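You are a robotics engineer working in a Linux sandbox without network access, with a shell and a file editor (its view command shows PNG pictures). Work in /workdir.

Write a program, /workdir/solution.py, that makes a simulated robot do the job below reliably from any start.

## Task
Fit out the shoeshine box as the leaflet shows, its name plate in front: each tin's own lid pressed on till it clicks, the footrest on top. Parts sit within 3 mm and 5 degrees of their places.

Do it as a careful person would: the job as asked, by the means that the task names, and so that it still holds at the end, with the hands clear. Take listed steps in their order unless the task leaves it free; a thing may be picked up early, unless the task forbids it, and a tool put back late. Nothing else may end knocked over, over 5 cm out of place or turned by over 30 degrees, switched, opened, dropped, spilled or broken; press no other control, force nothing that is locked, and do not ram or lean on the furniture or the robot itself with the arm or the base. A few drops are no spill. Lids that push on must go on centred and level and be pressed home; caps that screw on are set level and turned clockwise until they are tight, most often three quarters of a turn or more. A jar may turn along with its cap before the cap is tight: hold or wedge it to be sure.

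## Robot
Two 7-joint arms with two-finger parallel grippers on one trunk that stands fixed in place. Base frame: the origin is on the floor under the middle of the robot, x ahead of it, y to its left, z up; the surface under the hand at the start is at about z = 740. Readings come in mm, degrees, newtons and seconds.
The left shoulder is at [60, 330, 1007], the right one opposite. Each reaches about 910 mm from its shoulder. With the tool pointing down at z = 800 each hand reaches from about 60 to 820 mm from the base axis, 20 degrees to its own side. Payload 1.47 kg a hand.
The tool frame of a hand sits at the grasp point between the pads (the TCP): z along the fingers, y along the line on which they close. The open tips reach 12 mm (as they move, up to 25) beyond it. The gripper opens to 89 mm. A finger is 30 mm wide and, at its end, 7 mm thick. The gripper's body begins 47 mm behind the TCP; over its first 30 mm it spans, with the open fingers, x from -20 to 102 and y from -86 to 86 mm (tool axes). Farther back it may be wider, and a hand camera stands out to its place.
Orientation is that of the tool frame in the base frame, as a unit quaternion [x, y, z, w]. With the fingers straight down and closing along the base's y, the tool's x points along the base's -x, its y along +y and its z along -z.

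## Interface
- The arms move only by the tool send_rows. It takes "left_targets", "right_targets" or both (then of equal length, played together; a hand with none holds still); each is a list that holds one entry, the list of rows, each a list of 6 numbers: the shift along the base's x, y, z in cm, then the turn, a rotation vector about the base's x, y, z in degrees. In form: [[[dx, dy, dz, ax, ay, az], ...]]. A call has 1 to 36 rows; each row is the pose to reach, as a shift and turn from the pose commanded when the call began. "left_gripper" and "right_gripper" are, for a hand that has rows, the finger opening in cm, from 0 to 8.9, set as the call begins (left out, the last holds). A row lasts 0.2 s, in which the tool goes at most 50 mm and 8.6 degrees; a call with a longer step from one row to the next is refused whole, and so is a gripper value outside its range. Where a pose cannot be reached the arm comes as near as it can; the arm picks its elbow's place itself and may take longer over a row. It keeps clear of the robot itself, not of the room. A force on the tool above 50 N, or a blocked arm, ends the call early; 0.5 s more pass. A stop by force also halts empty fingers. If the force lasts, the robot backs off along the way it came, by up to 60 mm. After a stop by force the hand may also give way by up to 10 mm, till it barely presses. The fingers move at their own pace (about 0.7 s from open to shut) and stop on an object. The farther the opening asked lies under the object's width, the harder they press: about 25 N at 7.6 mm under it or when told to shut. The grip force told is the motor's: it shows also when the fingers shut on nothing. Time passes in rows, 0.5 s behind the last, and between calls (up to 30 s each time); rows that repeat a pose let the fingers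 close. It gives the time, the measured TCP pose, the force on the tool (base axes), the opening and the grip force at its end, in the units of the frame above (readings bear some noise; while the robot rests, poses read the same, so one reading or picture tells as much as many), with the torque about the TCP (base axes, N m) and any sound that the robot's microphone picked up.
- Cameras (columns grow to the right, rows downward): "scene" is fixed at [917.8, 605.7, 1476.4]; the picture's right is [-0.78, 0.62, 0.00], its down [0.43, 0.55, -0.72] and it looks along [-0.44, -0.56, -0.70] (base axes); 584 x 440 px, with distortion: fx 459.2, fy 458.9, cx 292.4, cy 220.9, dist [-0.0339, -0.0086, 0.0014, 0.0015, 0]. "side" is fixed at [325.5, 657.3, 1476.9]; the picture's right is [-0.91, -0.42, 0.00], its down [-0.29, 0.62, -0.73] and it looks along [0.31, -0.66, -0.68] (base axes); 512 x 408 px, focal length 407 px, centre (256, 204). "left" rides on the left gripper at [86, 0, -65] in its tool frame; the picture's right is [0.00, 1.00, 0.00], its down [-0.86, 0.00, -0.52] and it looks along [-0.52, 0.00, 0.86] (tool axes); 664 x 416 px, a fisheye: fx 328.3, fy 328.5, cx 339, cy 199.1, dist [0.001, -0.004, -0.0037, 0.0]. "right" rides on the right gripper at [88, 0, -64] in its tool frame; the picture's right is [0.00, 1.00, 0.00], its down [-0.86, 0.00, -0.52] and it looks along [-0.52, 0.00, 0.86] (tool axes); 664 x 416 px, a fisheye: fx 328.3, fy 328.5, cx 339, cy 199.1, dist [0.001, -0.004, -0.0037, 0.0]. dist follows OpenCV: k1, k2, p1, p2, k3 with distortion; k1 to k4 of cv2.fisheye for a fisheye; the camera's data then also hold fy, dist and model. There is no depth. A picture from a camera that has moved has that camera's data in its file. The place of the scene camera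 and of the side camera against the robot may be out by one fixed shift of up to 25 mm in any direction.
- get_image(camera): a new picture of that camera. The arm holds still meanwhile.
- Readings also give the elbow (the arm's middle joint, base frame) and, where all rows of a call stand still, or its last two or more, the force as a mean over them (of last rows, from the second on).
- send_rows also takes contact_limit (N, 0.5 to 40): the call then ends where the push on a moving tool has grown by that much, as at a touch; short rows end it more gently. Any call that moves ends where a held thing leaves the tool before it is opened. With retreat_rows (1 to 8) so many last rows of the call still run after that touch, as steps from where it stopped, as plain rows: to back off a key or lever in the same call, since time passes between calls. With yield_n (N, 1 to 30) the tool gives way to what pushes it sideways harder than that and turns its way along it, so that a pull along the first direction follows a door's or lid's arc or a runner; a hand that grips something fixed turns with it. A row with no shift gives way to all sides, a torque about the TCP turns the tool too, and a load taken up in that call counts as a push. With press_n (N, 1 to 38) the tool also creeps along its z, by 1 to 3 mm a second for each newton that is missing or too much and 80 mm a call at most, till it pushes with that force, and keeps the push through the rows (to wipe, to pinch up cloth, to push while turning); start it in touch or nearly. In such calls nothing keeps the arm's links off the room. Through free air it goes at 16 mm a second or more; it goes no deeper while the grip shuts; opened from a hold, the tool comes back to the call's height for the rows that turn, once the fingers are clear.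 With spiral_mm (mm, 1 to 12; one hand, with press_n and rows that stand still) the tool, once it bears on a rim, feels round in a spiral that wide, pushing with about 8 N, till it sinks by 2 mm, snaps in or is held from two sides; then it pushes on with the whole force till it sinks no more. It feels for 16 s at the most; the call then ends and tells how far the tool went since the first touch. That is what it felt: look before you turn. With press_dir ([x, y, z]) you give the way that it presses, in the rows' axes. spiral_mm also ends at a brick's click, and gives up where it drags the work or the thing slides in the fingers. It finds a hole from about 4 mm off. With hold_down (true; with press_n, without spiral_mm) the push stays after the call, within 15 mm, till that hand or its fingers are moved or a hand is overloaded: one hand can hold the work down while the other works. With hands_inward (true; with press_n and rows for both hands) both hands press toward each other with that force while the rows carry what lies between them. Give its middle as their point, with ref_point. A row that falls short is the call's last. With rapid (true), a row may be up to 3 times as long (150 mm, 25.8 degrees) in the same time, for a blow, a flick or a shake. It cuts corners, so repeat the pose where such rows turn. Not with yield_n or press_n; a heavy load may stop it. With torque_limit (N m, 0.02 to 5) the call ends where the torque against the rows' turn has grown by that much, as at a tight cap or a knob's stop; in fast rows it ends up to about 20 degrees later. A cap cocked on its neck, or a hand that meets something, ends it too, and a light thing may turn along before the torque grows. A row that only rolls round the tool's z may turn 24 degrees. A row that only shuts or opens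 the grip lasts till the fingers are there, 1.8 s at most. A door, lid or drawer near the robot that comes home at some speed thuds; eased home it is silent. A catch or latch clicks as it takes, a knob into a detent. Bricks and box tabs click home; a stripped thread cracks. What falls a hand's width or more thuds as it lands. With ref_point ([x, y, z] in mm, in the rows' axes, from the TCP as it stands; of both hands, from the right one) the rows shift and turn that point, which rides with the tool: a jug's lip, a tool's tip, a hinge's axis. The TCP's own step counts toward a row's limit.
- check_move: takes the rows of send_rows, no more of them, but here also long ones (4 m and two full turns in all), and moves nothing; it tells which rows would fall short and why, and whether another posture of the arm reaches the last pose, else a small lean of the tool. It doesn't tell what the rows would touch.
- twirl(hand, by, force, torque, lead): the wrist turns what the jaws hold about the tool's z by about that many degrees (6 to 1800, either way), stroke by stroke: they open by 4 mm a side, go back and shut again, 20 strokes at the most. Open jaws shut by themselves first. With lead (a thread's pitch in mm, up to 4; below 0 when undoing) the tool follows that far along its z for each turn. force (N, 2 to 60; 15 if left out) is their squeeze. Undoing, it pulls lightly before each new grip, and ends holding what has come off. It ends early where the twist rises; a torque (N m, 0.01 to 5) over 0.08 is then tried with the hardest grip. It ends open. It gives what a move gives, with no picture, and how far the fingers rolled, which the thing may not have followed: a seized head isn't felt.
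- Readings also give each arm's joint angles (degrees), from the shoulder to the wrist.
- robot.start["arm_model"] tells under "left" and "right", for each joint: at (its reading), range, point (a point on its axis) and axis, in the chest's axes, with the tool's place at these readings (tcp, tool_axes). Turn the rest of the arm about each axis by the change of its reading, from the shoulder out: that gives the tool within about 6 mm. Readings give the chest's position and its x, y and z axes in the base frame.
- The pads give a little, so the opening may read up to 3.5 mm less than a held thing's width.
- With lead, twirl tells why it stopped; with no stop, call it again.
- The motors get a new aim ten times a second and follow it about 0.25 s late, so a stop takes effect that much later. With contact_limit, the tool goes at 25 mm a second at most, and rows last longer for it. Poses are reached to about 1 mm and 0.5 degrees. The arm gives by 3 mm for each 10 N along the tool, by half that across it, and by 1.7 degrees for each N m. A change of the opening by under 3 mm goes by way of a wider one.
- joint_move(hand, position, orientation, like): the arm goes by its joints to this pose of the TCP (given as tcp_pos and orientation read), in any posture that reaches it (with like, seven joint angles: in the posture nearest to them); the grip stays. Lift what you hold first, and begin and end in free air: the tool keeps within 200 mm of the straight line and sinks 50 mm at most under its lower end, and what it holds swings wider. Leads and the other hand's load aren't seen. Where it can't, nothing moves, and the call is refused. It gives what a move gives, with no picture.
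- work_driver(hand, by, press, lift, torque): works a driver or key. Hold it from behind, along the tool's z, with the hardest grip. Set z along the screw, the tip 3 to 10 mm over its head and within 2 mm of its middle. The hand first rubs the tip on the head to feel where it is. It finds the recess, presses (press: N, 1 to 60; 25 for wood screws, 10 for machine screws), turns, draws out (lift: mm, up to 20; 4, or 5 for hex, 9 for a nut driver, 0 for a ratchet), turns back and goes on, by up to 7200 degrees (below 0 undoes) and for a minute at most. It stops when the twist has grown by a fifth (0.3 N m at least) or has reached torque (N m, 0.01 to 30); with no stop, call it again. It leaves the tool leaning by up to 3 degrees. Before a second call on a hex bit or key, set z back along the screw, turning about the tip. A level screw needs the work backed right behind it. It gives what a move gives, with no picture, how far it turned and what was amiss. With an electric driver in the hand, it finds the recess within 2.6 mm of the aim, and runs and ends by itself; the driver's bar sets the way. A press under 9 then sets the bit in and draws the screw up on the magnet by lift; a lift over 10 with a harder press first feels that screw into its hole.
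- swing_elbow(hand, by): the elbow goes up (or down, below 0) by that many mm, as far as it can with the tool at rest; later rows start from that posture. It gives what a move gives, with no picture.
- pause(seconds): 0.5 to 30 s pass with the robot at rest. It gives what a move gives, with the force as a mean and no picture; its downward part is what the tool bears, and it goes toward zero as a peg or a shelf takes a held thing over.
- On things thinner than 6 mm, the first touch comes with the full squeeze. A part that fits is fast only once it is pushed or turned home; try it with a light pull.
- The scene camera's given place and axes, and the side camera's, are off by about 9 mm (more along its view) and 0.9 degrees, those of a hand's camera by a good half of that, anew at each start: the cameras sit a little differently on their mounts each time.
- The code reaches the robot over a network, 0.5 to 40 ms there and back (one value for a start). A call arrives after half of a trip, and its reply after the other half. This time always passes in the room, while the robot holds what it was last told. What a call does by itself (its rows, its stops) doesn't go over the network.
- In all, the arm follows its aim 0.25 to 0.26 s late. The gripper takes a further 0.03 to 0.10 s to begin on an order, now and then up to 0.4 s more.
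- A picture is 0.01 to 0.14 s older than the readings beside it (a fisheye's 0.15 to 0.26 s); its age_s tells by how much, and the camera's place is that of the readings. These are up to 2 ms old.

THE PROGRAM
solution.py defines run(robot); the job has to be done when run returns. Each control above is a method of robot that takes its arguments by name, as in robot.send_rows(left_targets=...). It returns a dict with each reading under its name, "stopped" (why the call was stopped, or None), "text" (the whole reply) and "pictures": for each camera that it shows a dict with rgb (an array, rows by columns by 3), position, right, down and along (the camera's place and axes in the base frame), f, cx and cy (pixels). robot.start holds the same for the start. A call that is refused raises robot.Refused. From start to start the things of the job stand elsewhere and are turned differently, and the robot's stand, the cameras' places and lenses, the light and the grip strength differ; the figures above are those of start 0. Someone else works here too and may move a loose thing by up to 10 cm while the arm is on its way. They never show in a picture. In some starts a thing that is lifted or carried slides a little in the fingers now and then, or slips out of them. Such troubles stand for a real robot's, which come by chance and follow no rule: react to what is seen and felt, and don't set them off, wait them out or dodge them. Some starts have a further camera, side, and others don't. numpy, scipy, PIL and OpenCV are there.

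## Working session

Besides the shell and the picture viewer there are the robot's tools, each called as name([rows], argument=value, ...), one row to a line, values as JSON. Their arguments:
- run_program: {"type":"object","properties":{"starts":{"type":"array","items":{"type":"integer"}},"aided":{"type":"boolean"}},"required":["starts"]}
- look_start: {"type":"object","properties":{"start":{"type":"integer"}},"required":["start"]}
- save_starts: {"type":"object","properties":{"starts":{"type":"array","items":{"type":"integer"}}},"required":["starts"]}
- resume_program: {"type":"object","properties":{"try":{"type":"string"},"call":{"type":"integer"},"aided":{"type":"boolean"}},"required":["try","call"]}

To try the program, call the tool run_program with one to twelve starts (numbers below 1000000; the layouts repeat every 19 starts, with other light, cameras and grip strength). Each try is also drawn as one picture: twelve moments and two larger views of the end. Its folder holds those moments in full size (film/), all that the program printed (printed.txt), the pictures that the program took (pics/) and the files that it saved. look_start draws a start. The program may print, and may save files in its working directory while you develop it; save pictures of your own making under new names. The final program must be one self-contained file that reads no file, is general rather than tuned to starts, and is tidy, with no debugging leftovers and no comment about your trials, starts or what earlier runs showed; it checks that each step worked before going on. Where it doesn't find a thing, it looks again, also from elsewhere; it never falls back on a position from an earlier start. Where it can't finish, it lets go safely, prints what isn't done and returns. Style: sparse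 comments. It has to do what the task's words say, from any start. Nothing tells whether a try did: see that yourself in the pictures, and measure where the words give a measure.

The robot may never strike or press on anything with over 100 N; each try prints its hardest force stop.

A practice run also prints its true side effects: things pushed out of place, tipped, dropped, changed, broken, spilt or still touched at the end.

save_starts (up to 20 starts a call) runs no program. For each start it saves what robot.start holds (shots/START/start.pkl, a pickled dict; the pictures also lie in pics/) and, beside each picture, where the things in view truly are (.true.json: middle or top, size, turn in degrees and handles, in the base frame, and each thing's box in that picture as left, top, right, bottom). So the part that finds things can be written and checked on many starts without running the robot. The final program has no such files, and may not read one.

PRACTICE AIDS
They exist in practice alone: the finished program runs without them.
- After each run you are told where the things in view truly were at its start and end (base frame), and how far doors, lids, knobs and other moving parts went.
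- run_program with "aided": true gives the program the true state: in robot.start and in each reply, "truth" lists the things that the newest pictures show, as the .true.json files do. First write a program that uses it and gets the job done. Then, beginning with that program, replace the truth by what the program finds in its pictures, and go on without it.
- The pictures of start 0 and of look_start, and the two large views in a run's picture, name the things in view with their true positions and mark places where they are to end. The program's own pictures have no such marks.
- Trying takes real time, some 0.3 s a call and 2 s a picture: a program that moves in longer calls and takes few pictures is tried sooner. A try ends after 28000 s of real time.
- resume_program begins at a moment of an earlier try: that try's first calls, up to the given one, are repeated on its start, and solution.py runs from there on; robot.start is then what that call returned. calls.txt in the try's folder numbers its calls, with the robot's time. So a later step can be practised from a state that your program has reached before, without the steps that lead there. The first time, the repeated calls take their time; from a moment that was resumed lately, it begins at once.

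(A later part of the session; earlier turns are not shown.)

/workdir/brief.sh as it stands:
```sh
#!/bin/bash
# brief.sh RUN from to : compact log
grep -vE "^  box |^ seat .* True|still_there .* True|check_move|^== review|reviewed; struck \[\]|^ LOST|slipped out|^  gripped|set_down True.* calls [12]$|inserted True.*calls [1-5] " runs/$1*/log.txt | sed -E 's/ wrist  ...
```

run_program(starts=[76,77,78,79,80,81], aided=true)

```text
start 76: the program ran to its end; ended at 2745 s after 1430 calls; force stops 0; side effects: none; picture: runs/024_start76/film.png
truly, at the start (base frame, mm): long divider middle [751.0, -67.0, 769.0], turned -90.0 degrees; short divider middle [731.0, 268.0, 769.0], turned -90.0 degrees; footrest post middle [600.0, 250.0, 755.0], turned -149.0 degrees; short divider middle [731.0, -402.0, 769.0], turned -90.0 degrees; footrest post middle [469.0, -549.0, 746.0], turned -85.0 degrees; footrest middle [471.0, -67.0, 757.0], turned -90.0 degrees; small black polish tin middle [518.0, 359.0, 759.0], turned 172.0 degrees; small tan polish tin middle [501.0, 236.0, 759.0], turned -90.0 degrees; small oxblood polish tin middle [501.0, 154.0, 759.0], turned -90.0 degrees; wax dauber middle [563.0, 194.0, 783.0], turned -38.0 degrees; shoe white bottle middle [828.0, 276.0, 795.0], turned 84.0 degrees; small buffing brush middle [642.0, -380.0, 770.0], turned -17.0 degrees; small black polish lid middle [520.0, -375.0, 754.0], turned -50.0 degrees; small tan polish lid middle [501.0, -288.0, 754.0], turned -90.0 degrees; small oxblood polish lid middle [501.0, -452.0, 754.0], turned -90.0 degrees; shoeshine box middle [616.0, -67.0, 774.0], turned -90.0 degrees
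truly, at the end (base frame, mm): long divider middle [614.0, -64.0, 777.0], turned -91.0 degrees; short divider middle [615.0, -19.0, 777.0], turned 0.0 degrees; footrest post middle [616.0, 83.0, 834.0], turned -1.0 degrees; short divider middle [615.0, -110.0, 777.0], turned 180.0 degrees; footrest post middle [613.0, -212.0, 834.0], turned 179.0 degrees; footrest middle [615.0, -64.0, 900.0], turned -91.0 degrees; small black polish tin middle [572.0, 26.0, 767.0], turned 122.0 degrees; small tan polish tin middle [572.0, -65.0, 767.0], turned -125.0 degrees; small oxblood polish tin middle [571.0, -155.0, 767.0], turned -74.0 degrees; wax dauber middle [658.0, 26.0, 791.0], turned -22.0 degrees; shoe white bottle middle [658.0, -65.0, 803.0], turned 2.0 degrees; small buffing brush middle [656.0, -155.0, 778.0], turned -90.0 degrees; small black polish lid middle [572.0, 26.0, 775.0], turned 17.0 degrees; small tan polish lid middle [572.0, -65.0, 775.0], turned -82.0 degrees; small oxblood polish lid middle [571.0, -155.0, 775.0], turned -32.0 degrees
the long divider slipped out of the fingers
the short divider slipped out of the fingers
the short divider slipped out of the fingers
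the black tin slipped out of the fingers
the black tin is no longer where it was
the tan tin slipped out of the fingers
the oxblood tin slipped out of the fingers
the black lid slipped out of the fingers
the tan lid slipped out of the fingers
the oxblood lid slipped out of the fingers
the brush slipped out of the fingers
the dauber slipped out of the fingers
the bottle slipped out of the fingers
the post slipped out of the fingers
the post slipped out of the fingers
the post slipped out of the fingers
the post does not go into its place
the post slipped out of the fingers
the footrest slipped out of the fingers
The box is fitted out.

start 77: the program ran to its end; ended at 3302 s after 1750 calls; force stops 0; side effects: none; picture: runs/024_start77/film.png
truly, at the start (base frame, mm): long divider middle [751.0, -167.0, 769.0], turned -90.0 degrees; short divider middle [731.0, 168.0, 769.0], turned -90.0 degrees; footrest post middle [674.0, 159.0, 755.0], turned 170.0 degrees; short divider middle [731.0, -502.0, 769.0], turned -90.0 degrees; footrest post middle [679.0, -341.0, 793.0], turned 0.0 degrees; footrest middle [471.0, -167.0, 757.0], turned -90.0 degrees; small black polish tin middle [501.0, 218.0, 759.0], turned -90.0 degrees; small tan polish tin middle [501.0, 136.0, 759.0], turned -90.0 degrees; small oxblood polish tin middle [501.0, 54.0, 759.0], turned -90.0 degrees; wax dauber middle [616.0, 368.0, 757.0], turned -1.0 degrees; shoe white bottle middle [306.0, -33.0, 786.0], turned 143.0 degrees; small buffing brush middle [673.0, -521.0, 770.0], turned 78.0 degrees; small black polish lid middle [501.0, -470.0, 754.0], turned -90.0 degrees; small tan polish lid middle [501.0, -388.0, 754.0], turned -90.0 degrees; small oxblood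 polish lid middle [501.0, -552.0, 754.0], turned -90.0 degrees; shoeshine box middle [616.0, -167.0, 774.0], turned -90.0 degrees
truly, at the end (base frame, mm): long divider middle [727.0, -169.0, 759.0], turned -90.0 degrees; short divider middle [616.0, -122.0, 777.0], turned 0.0 degrees; footrest post middle [616.0, -19.0, 834.0], turned 0.0 degrees; short divider middle [616.0, -212.0, 777.0], turned 0.0 degrees; footrest post middle [616.0, -314.0, 834.0], turned 0.0 degrees; footrest middle [617.0, -167.0, 900.0], turned -90.0 degrees; small black polish tin middle [572.0, -77.0, 767.0], turned -55.0 degrees; small tan polish tin middle [573.0, -167.0, 767.0], turned -84.0 degrees; small oxblood polish tin middle [573.0, -258.0, 767.0], turned -89.0 degrees; wax dauber middle [658.0, -76.0, 791.0], turned 178.0 degrees; shoe white bottle middle [372.0, -96.0, 757.0], turned 103.0 degrees; small buffing brush middle [659.0, -257.0, 778.0], turned -90.0 degrees; small black polish lid middle [572.0, -77.0, 775.0], turned -20.0 degrees; small tan polish lid middle [573.0, -167.0, 775.0], turned -25.0 degrees; small oxblood polish lid middle [573.0, -258.0, 775.0], turned -13.0 degrees; shoeshine box middle [616.0, -167.0, 774.0], turned -90.0 degrees
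the long divider slipped out of the fingers
the short divider slipped out of the fingers
the short divider slipped out of the fingers
the black tin slipped out of the fingers
the tan tin slipped out of the fingers
the oxblood tin slipped out of the fingers
the black lid slipped out of the fingers
the tan lid slipped out of the fingers
the oxblood lid slipped out of the fingers
the post slipped out of the fingers
the brush slipped out of the fingers
the brush slipped out of the fingers
the dauber slipped out of the fingers
the bottle slipped out of the fingers
the fingers missed the bottle
the fingers missed the bottle
the fingers missed the bottle
the fingers missed the bottle
the fingers missed the bottle
the fingers missed the bottle
the fingers missed the bottle
the fingers missed the bottle
the fingers missed the bottle
the fingers missed the bottle
the fingers missed the bottle
the fingers missed the bottle
the fingers missed the bottle
the fingers missed the bottle
the fingers missed the bottle
the fingers missed the bottle
the fingers missed the bottle
the fingers missed the bottle
the fingers missed the bottle
the fingers missed the bottle
the fingers missed the bottle
the fingers missed the bottle
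the fingers missed the bottle
the fingers missed the bottle
the fingers missed the bottle
the fingers missed the bottle
the post slipped out of the fingers
the post does not go into its place
the footrest slipped out of the fingers
The box is fitted out.

start 78: the program ran to its end; ended at 2613 s after 1282 calls; force stops 0; side effects: none; picture: runs/024_start78/film.png
truly, at the start (base frame, mm): long divider middle [751.0, -167.0, 769.0], turned -90.0 degrees; short divider middle [731.0, 168.0, 769.0], turned -90.0 degrees; footrest post middle [366.0, -114.0, 746.0], turned -171.0 degrees; short divider middle [731.0, -502.0, 769.0], turned -90.0 degrees; footrest post middle [563.0, -367.0, 755.0], turned -142.0 degrees; footrest middle [471.0, -167.0, 757.0], turned -90.0 degrees; small black polish tin middle [507.0, 204.0, 759.0], turned -91.0 degrees; small tan polish tin middle [501.0, 136.0, 759.0], turned -90.0 degrees; small oxblood polish tin middle [483.0, 51.0, 759.0], turned 10.0 degrees; wax dauber middle [585.0, 99.0, 783.0], turned 169.0 degrees; shoe white bottle middle [491.0, 321.0, 786.0], turned 59.0 degrees; small buffing brush middle [561.0, -480.0, 770.0], turned 91.0 degrees; small black polish lid middle [501.0, -470.0, 754.0], turned -90.0 degrees; small tan polish lid middle [501.0, -388.0, 754.0], turned -90.0 degrees; small oxblood polish lid middle [509.0, -633.0, 751.0], turned 151.0 degrees; shoeshine box middle [616.0, -167.0, 774.0], turned -90.0 degrees
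truly, at the end (base frame, mm): long divider middle [617.0, -167.0, 777.0], turned -90.0 degrees; short divider middle [617.0, -123.0, 777.0], turned 180.0 degrees; footrest post middle [617.0, -20.0, 834.0], turned -180.0 degrees; short divider middle [617.0, -213.0, 777.0], turned 0.0 degrees; footrest post middle [617.0, -315.0, 834.0], turned -180.0 degrees; footrest middle [617.0, -167.0, 900.0], turned -90.0 degrees; small black polish tin middle [575.0, -78.0, 767.0], turned -59.0 degrees; small tan polish tin middle [574.0, -168.0, 767.0], turned -78.0 degrees; small oxblood polish tin middle [574.0, -257.0, 767.0], turned -3.0 degrees; wax dauber middle [660.0, -77.0, 791.0], turned 150.0 degrees; shoe white bottle middle [661.0, -167.0, 803.0], turned 144.0 degrees; small buffing brush middle [660.0, -258.0, 778.0], turned -90.0 degrees; small black polish lid middle [575.0, -78.0, 775.0], turned 34.0 degrees; small tan polish lid middle [568.0, -186.0, 776.0], turned -54.0 degrees; small oxblood polish lid middle [574.0, -257.0, 775.0], turned -148.0 degrees; shoeshine box middle [617.0, -167.0, 774.0], turned -90.0 degrees
the long divider slipped out of the fingers
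the short divider slipped out of the fingers
the short divider slipped out of the fingers
the black tin slipped out of the fingers
the tan tin slipped out of the fingers
the oxblood tin slipped out of the fingers
the black lid slipped out of the fingers
the tan lid slipped out of the fingers
the oxblood lid slipped out of the fingers
the brush slipped out of the fingers
the dauber slipped out of the fingers
the bottle slipped out of the fingers
the post slipped out of the fingers
the post slipped out of the fingers
the footrest slipped out of the fingers
The box is fitted out.

start 79: the program ran to its end; ended at 2544 s after 1263 calls; force stops 0; side effects: none; picture: runs/024_start79/film.png
truly, at the start (base frame, mm): long divider middle [751.0, -67.0, 769.0], turned -90.0 degrees; short divider middle [731.0, 268.0, 769.0], turned -90.0 degrees; footrest post middle [415.0, 216.0, 752.0], turned 157.0 degrees; short divider middle [731.0, -402.0, 769.0], turned -90.0 degrees; footrest post middle [386.0, -372.0, 751.0], turned 71.0 degrees; footrest middle [471.0, -67.0, 757.0], turned -90.0 degrees; small black polish tin middle [503.0, 367.0, 759.0], turned -152.0 degrees; small tan polish tin middle [490.0, 244.0, 759.0], turned -30.0 degrees; small oxblood polish tin middle [501.0, 154.0, 759.0], turned -90.0 degrees; wax dauber middle [778.0, 259.0, 783.0], turned 64.0 degrees; shoe white bottle middle [285.0, 185.0, 786.0], turned -98.0 degrees; small buffing brush middle [644.0, -439.0, 770.0], turned 158.0 degrees; small black polish lid middle [501.0, -370.0, 754.0], turned -90.0 degrees; small tan polish lid middle [501.0, -288.0, 754.0], turned -90.0 degrees; small oxblood polish lid middle [501.0, -452.0, 754.0], turned -90.0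 degrees; shoeshine box middle [616.0, -67.0, 774.0], turned -90.0 degrees
truly, at the end (base frame, mm): long divider middle [617.0, -67.0, 777.0], turned 90.0 degrees; short divider middle [616.0, -22.0, 777.0], turned 0.0 degrees; footrest post middle [617.0, 81.0, 834.0], turned 0.0 degrees; short divider middle [617.0, -112.0, 777.0], turned -180.0 degrees; footrest post middle [617.0, -215.0, 834.0], turned -180.0 degrees; footrest middle [617.0, -67.0, 900.0], turned -90.0 degrees; small black polish tin middle [574.0, 24.0, 767.0], turned 148.0 degrees; small tan polish tin middle [575.0, -66.0, 767.0], turned -148.0 degrees; small oxblood polish tin middle [574.0, -156.0, 767.0], turned 106.0 degrees; wax dauber middle [658.0, 23.0, 791.0], turned 26.0 degrees; shoe white bottle middle [660.0, -66.0, 803.0], turned -40.0 degrees; small buffing brush middle [660.0, -156.0, 778.0], turned -90.0 degrees; small black polish lid middle [574.0, 24.0, 775.0], turned -39.0 degrees; small tan polish lid middle [575.0, -66.0, 775.0], turned -55.0 degrees; small oxblood polish lid middle [574.0, -156.0, 775.0], turned -33.0 degrees
the long divider slipped out of the fingers
the short divider slipped out of the fingers
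the short divider slipped out of the fingers
the black tin slipped out of the fingers
the tan tin slipped out of the fingers
the oxblood tin slipped out of the fingers
the footrest slipped out of the fingers
the left arm was held up on its way
the black lid slipped out of the fingers
the tan lid slipped out of the fingers
the oxblood lid slipped out of the fingers
the brush slipped out of the fingers
the dauber slipped out of the fingers
the bottle slipped out of the fingers
the post slipped out of the fingers
the post slipped out of the fingers
The box is fitted out.

start 80: the program ran to its end; ended at 2642 s after 1346 calls; force stops 0; side effects: none; picture: runs/024_start80/film.png
truly, at the start (base frame, mm): long divider middle [751.0, -67.0, 769.0], turned -90.0 degrees; short divider middle [731.0, 268.0, 769.0], turned -90.0 degrees; footrest post middle [310.0, 179.0, 746.0], turned -24.0 degrees; short divider middle [731.0, -402.0, 769.0], turned -90.0 degrees; footrest post middle [401.0, -391.0, 751.0], turned -126.0 degrees; footrest middle [471.0, -67.0, 757.0], turned -90.0 degrees; small black polish tin middle [501.0, 318.0, 759.0], turned -90.0 degrees; small tan polish tin middle [501.0, 236.0, 759.0], turned -90.0 degrees; small oxblood polish tin middle [501.0, 154.0, 759.0], turned -90.0 degrees; wax dauber middle [669.0, 345.0, 783.0], turned 133.0 degrees; shoe white bottle middle [838.0, 172.0, 795.0], turned 89.0 degrees; small buffing brush middle [645.0, -412.0, 770.0], turned 83.0 degrees; small black polish lid middle [489.0, -389.0, 754.0], turned 162.0 degrees; small tan polish lid middle [501.0, -288.0, 754.0], turned -90.0 degrees; small oxblood polish lid middle [501.0, -488.0, 754.0], turned 52.0 degrees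; shoeshine box middle [616.0, -67.0, 774.0], turned -90.0 degrees
truly, at the end (base frame, mm): long divider middle [617.0, -67.0, 777.0], turned -90.0 degrees; short divider middle [618.0, -21.0, 777.0], turned -180.0 degrees; footrest post middle [617.0, 81.0, 834.0], turned 0.0 degrees; short divider middle [617.0, -111.0, 777.0], turned -180.0 degrees; footrest post middle [618.0, -214.0, 834.0], turned -180.0 degrees; footrest middle [618.0, -65.0, 900.0], turned -90.0 degrees; small black polish tin middle [573.0, 23.0, 767.0], turned 137.0 degrees; small tan polish tin middle [575.0, -66.0, 767.0], turned 173.0 degrees; small oxblood polish tin middle [576.0, -156.0, 767.0], turned -84.0 degrees; wax dauber middle [660.0, 23.0, 791.0], turned 105.0 degrees; shoe white bottle middle [661.0, -66.0, 803.0], turned -126.0 degrees; small buffing brush middle [661.0, -155.0, 778.0], turned -93.0 degrees; small black polish lid middle [573.0, 23.0, 775.0], turned -108.0 degrees; small tan polish lid middle [575.0, -66.0, 775.0], turned -56.0 degrees; small oxblood polish lid middle [576.0, -156.0, 775.0], turned -179.0 degrees
the long divider slipped out of the fingers
the short divider slipped out of the fingers
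the short divider slipped out of the fingers
the black tin slipped out of the fingers
the tan tin slipped out of the fingers
the tan tin is no longer where it was
the oxblood tin slipped out of the fingers
the black lid slipped out of the fingers
the fingers met something beside the black lid
the fingers met something beside the black lid
the fingers met something beside the black lid
the fingers met something beside the black lid
the fingers met something beside the black lid
the tan lid slipped out of the fingers
the oxblood lid slipped out of the fingers
the brush slipped out of the fingers
the dauber slipped out of the fingers
the bottle slipped out of the fingers
the post slipped out of the fingers
the post slipped out of the fingers
the footrest slipped out of the fingers
The box is fitted out.

start 81: the program ran to its end; ended at 2648 s after 1408 calls; force stops 0; side effects: none; picture: runs/024_start81/film.png
truly, at the start (base frame, mm): long divider middle [751.0, -17.0, 769.0], turned -90.0 degrees; short divider middle [731.0, 318.0, 769.0], turned -90.0 degrees; footrest post middle [487.0, 427.0, 755.0], turned 135.0 degrees; short divider middle [731.0, -352.0, 769.0], turned -90.0 degrees; footrest post middle [689.0, -239.0, 755.0], turned 171.0 degrees; footrest middle [471.0, -17.0, 757.0], turned -90.0 degrees; small black polish tin middle [501.0, 368.0, 759.0], turned -90.0 degrees; small tan polish tin middle [485.0, 293.0, 759.0], turned 66.0 degrees; small oxblood polish tin middle [501.0, 204.0, 759.0], turned -90.0 degrees; wax dauber middle [668.0, 314.0, 783.0], turned 81.0 degrees; shoe white bottle middle [588.0, 346.0, 795.0], turned -4.0 degrees; small buffing brush middle [598.0, -303.0, 770.0], turned 10.0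 degrees; small black polish lid middle [501.0, -320.0, 754.0], turned -90.0 degrees; small tan polish lid middle [501.0, -238.0, 754.0], turned -90.0 degrees; small oxblood polish lid middle [494.0, -438.0, 754.0], turned -15.0 degrees; shoeshine box middle [616.0, -17.0, 774.0], turned -90.0 degrees
truly, at the end (base frame, mm): long divider middle [616.0, -17.0, 777.0], turned -90.0 degrees; short divider middle [616.0, 27.0, 777.0], turned 0.0 degrees; footrest post middle [615.0, 130.0, 834.0], turned 0.0 degrees; short divider middle [616.0, -63.0, 777.0], turned 0.0 degrees; footrest post middle [616.0, -165.0, 834.0], turned 0.0 degrees; footrest middle [615.0, -18.0, 900.0], turned -90.0 degrees; small black polish tin middle [572.0, 73.0, 767.0], turned -174.0 degrees; small tan polish tin middle [572.0, -17.0, 767.0], turned 104.0 degrees; small oxblood polish tin middle [572.0, -108.0, 767.0], turned -91.0 degrees; wax dauber middle [659.0, 73.0, 791.0], turned 61.0 degrees; shoe white bottle middle [659.0, -17.0, 803.0], turned 105.0 degrees; small buffing brush middle [657.0, -107.0, 778.0], turned 90.0 degrees; small black polish lid middle [572.0, 73.0, 775.0], turned 20.0 degrees; small tan polish lid middle [572.0, -17.0, 775.0], turned -145.0 degrees; small oxblood polish lid middle [572.0, -108.0, 775.0], turned 49.0 degrees
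the long divider slipped out of the fingers
the short divider slipped out of the fingers
the short divider slipped out of the fingers
the fingers missed the black tin
the black tin is no longer where it was
the black tin is no longer where it was
the black tin slipped out of the fingers
the tan tin slipped out of the fingers
the oxblood tin slipped out of the fingers
the black lid slipped out of the fingers
the tan lid slipped out of the fingers
the oxblood lid slipped out of the fingers
the brush slipped out of the fingers
the dauber slipped out of the fingers
the bottle slipped out of the fingers
the post slipped out of the fingers
the post slipped out of the fingers
the footrest slipped out of the fingers
The box is fitted out.
```

```bash
cd /workdir; cat o1.txt | cut -c1-110 | grep -v " box "; grep -c HOPELESS runs/024*/log.txt; ./brief.sh 024_start77 17 40 170; grep -n "HOPELESS" runs/024*/log.txt | cut -c1-200
```

```text
19 1.6 1.6 1.5 1.8 1.7 1.7 1.6 1.7 1.6 1.0 1.3 1.5 1.9 1.7 1.9 87
20  long divider [-287.6 -307.2  -21.2] tilt 97.6 0 1.5
20   MISSING short divider
20   MISSING short divider
20     black tin [  -1.5 -686.2    0.3] tilt 23.1 0 1.55
20       tan tin [-0.5 -2.3  0.1] tilt 0.0 0 1.14
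20   oxblood tin [-3.  -3.6  0.1] tilt 0.0 0 1.12
20     black lid [ -2.5 684.5  -0. ] tilt 0.0 0 1.19
20       tan lid [-2.3  3.3  3. ] tilt 6.9 0 1.34
20   oxblood lid [ 1.3 -0.3  0.3] tilt 22.5 0 1.14
20   MISSING brush
20        dauber [-4.9 -5.3 -0.6] tilt 97.3 97 1.09
20   MISSING bottle
20          post [-2.8 -2.8 11. ] tilt 81.7 90 1.22
20          post [-5.3  0.2  1.5] tilt 68.4 70 1.09
20      footrest [-4.1  2.9 -0. ] tilt 0.0 0 1.32
20 1.5 - - 1.6 1.1 1.1 1.2 1.3 1.1 - 1.1 - 1.2 1.1 1.3 103
21 1.6 1.5 1.4 1.9 1.8 1.8 1.7 1.7 1.5 1.2 1.2 1.5 1.9 1.8 2.0 239
22   oxblood lid [1.  0.2 6.6] tilt 164.7 0 1.68
22 1.6 1.6 1.3 1.8 1.9 1.9 1.7 1.7 1.7 1.0 1.3 1.5 1.9 1.7 2.0 206
23        dauber [0.7 2.6 0.7] tilt 0.0 0 1.0
23 1.6 1.5 1.4 1.9 1.9 1.9 1.8 1.8 1.7 1.1 1.0 1.4 1.9 1.7 2.0 172
24 1.7 1.5 1.5 1.9 1.9 1.9 1.7 1.8 1.8 1.2 1.4 1.7 2.0 1.9 2.0 134
25 short divider [0.6 0.6 4.4] tilt 3.8 0 1.38
25 1.6 1.5 1.4 1.8 1.8 1.8 1.7 1.8 1.7 1.4 1.3 1.5 1.8 1.7 2.1 111
26 1.6 1.5 1.3 1.8 1.9 1.8 1.6 1.7 1.6 1.5 1.2 1.5 1.8 1.7 1.9 146
27      footrest [-0.3 -8.3 -0. ] tilt 0.0 0 1.77
27 1.7 1.4 1.4 1.5 1.9 1.9 1.7 1.7 1.7 1.4 1.1 1.5 1.7 1.3 1.8 114
28 1.7 1.5 1.5 1.9 1.9 1.8 1.7 1.7 1.6 1.1 1.6 1.5 2.0 1.8 2.0 109
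29 1.6 1.4 1.4 1.6 1.8 1.8 1.6 1.7 1.6 1.4 1.1 1.5 1.7 1.7 1.9 105
30     black tin [-2.  -2.2 -0.2] tilt 13.4 12 1.33
30   oxblood lid [ 1.6 -0.3  3.7] tilt 171.5 0 1.76
30        bottle [-2.7  0.6 -0.1] tilt 90.0 90 1.15
30 1.5 1.4 1.2 1.3 1.6 1.6 1.7 1.7 1.8 1.1 1.0 1.2 1.9 1.6 1.9 112
31 short divider [ 2.3  0.  -1.5] tilt 3.6 0 1.18
31     black tin [ 2.3 -0.8  0.1] tilt 0.0 0 1.43
31       tan tin [ 2.2 -0.1  0.1] tilt 0.0 0 1.31
31 1.5 1.4 1.2 1.4 1.3 1.6 1.7 1.8 1.7 1.1 1.0 1.2 1.8 1.4 1.7 73
32 1.6 1.5 1.4 1.7 1.9 1.8 1.7 1.8 1.7 1.3 1.4 1.6 1.9 1.9 2.0 120
33   MISSING brush
33 1.6 1.5 1.5 1.9 1.7 1.7 1.7 1.8 1.7 - 1.2 1.6 1.8 1.1 1.9 96
34          post [-12.5  14.4  -2. ] tilt 90.0 91 1.14
34 1.7 1.5 1.4 1.9 1.9 1.9 1.7 1.6 1.6 1.1 1.2 1.6 1.6 1.1 2.0 143
35 1.6 1.5 1.4 1.8 1.9 1.8 1.7 1.7 1.6 1.4 1.4 1.6 1.9 1.5 2.0 82
36 1.6 1.4 1.3 1.8 1.9 1.8 1.7 1.7 1.7 1.1 1.4 1.4 1.9 1.4 1.9 90
37 1.7 1.5 1.4 1.9 1.9 1.8 1.8 1.8 1.8 1.6 1.4 1.4 1.9 1.9 2.0 85
runs/024_start76/log.txt:0
runs/024_start77/log.txt:2
runs/024_start78/log.txt:1
runs/024_start79/log.txt:0
runs/024_start80/log.txt:0
runs/024_start81/log.txt:0
== long divider pic 22
 c True b 1.63 s 0.80 err [ 0.1 -0.3 -0. ] tilt 0.0/0 yaw 0.0
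 plan right cost 0.2 w 6 tilt 0>0 az 90 goal
 STAGED long divider [ 737. -168. 846.]
 found long divider 1.86 [ 727. -169. 759.] err [-0.2 -0.4 -0.5] tilt 70.4/66
== long divider pic 35
 c True b 1.82 s 0.62 err [-0.4 -0.3 -0.5] tilt 70.4/66
 NO PLAN
 easiest None of 0
 LIFTCLEAR long divider False
 easiest ('right', 'cost 1.0', 'tilt 15', array([ 727.8, -169.3, 790.6])) of 57
 DRAG long divider False [0. 0. 0.]
 HOPELESS there is no way to take hold of the long divider pic 37 call 97
== short divider pic 38
 c True b 1.45 s 0.70 err [ 0.5 -0.2 -0. ] tilt 0.0/0 yaw 0.1
 plan right cost 0.1 w 6 tilt 0>0 az 0 goal
 STAGED short divider [ 732. -503. 817.]
 found short divider 1.65 [ 731. -503. 769.] err [ 0.1 -0.2 -0. ] tilt 0.0/0 yaw -0.0
 seat long divider False s 0.11 0.14 off [112. 70.4] err [-0.4 -0.3 -0.5] tilt 70.4/66
 reviewed; struck ['long divider']
== short divider pic 51
 c True b 1.49 s 0.71 err [ 0.1 -0.6 -0. ] tilt 0.0/0 yaw 0.0
 plan right cost 0.1 w 6 tilt 0>0 az 0 goal
 hold prior err [ 0.3 0.2 -0. ] tilt 0.0/0 yaw -0.1 pic 55
runs/024_start77/log.txt:37: HOPELESS there is no way to take hold of the long divider pic 37 call 97
runs/024_start77/log.txt:485: HOPELESS the bottle will not go into its place pic 398 call 1429
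runs/024_start78/log.txt:245: HOPELESS the tan lid is nowhere to be seen pic 229 call 742
```

```bash
cd /workdir && ls && wc -l src/*.py && cat build.sh
```

```text
__pycache__
brief.sh
build.sh
calib.pkl
calib0.py
cam.py
colours.pkl
crop.py
dev.py
ed.py
exp
fix003.npy
found19.pkl
found20.pkl
found21.pkl
found22.pkl
found23.pkl
found24.pkl
found25.pkl
found26.pkl
found27.pkl
found28.pkl
found29.pkl
found30.pkl
found31.pkl
found32.pkl
found33.pkl
found34.pkl
found35.pkl
found36.pkl
found37.pkl
hist.py
meas.py
mont.py
o1.txt
o2.txt
odd.sh
pics
pp.sh
runs
shots
show.py
solution.py
src
start0
sum.sh
t1.py
t10.py
t11.py
t12.py
t13.py
t14.py
t15.py
t16.py
t17.py
t18.py
t19.py
t2.py
t20.py
t21.py
t22.py
t23.py
t24.py
t25.py
t26.py
t27.py
t28.py
t29.py
t3.py
t30.py
t4.py
t5.py
t6.py
t7.py
t8.py
t9.py
tools_truth.py
v
   263 src/a_geo.py
   200 src/b_models.py
   575 src/c_view.py
   222 src/d_arm.py
   157 src/e_plan.py
   546 src/f_job.py
    92 src/z_debug.py
  2055 total
#!/bin/bash
# build.sh [final]: concatenates src into solution.py (with the logging layer unless final)
cd /workdir; cat src/[a-y]_*.py > solution.py; [ "$1" = final ] || cat src/z_debug.py $EXTRA >> solution.py; python3 -m py_compile solution.py && wc -l solution.py
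```

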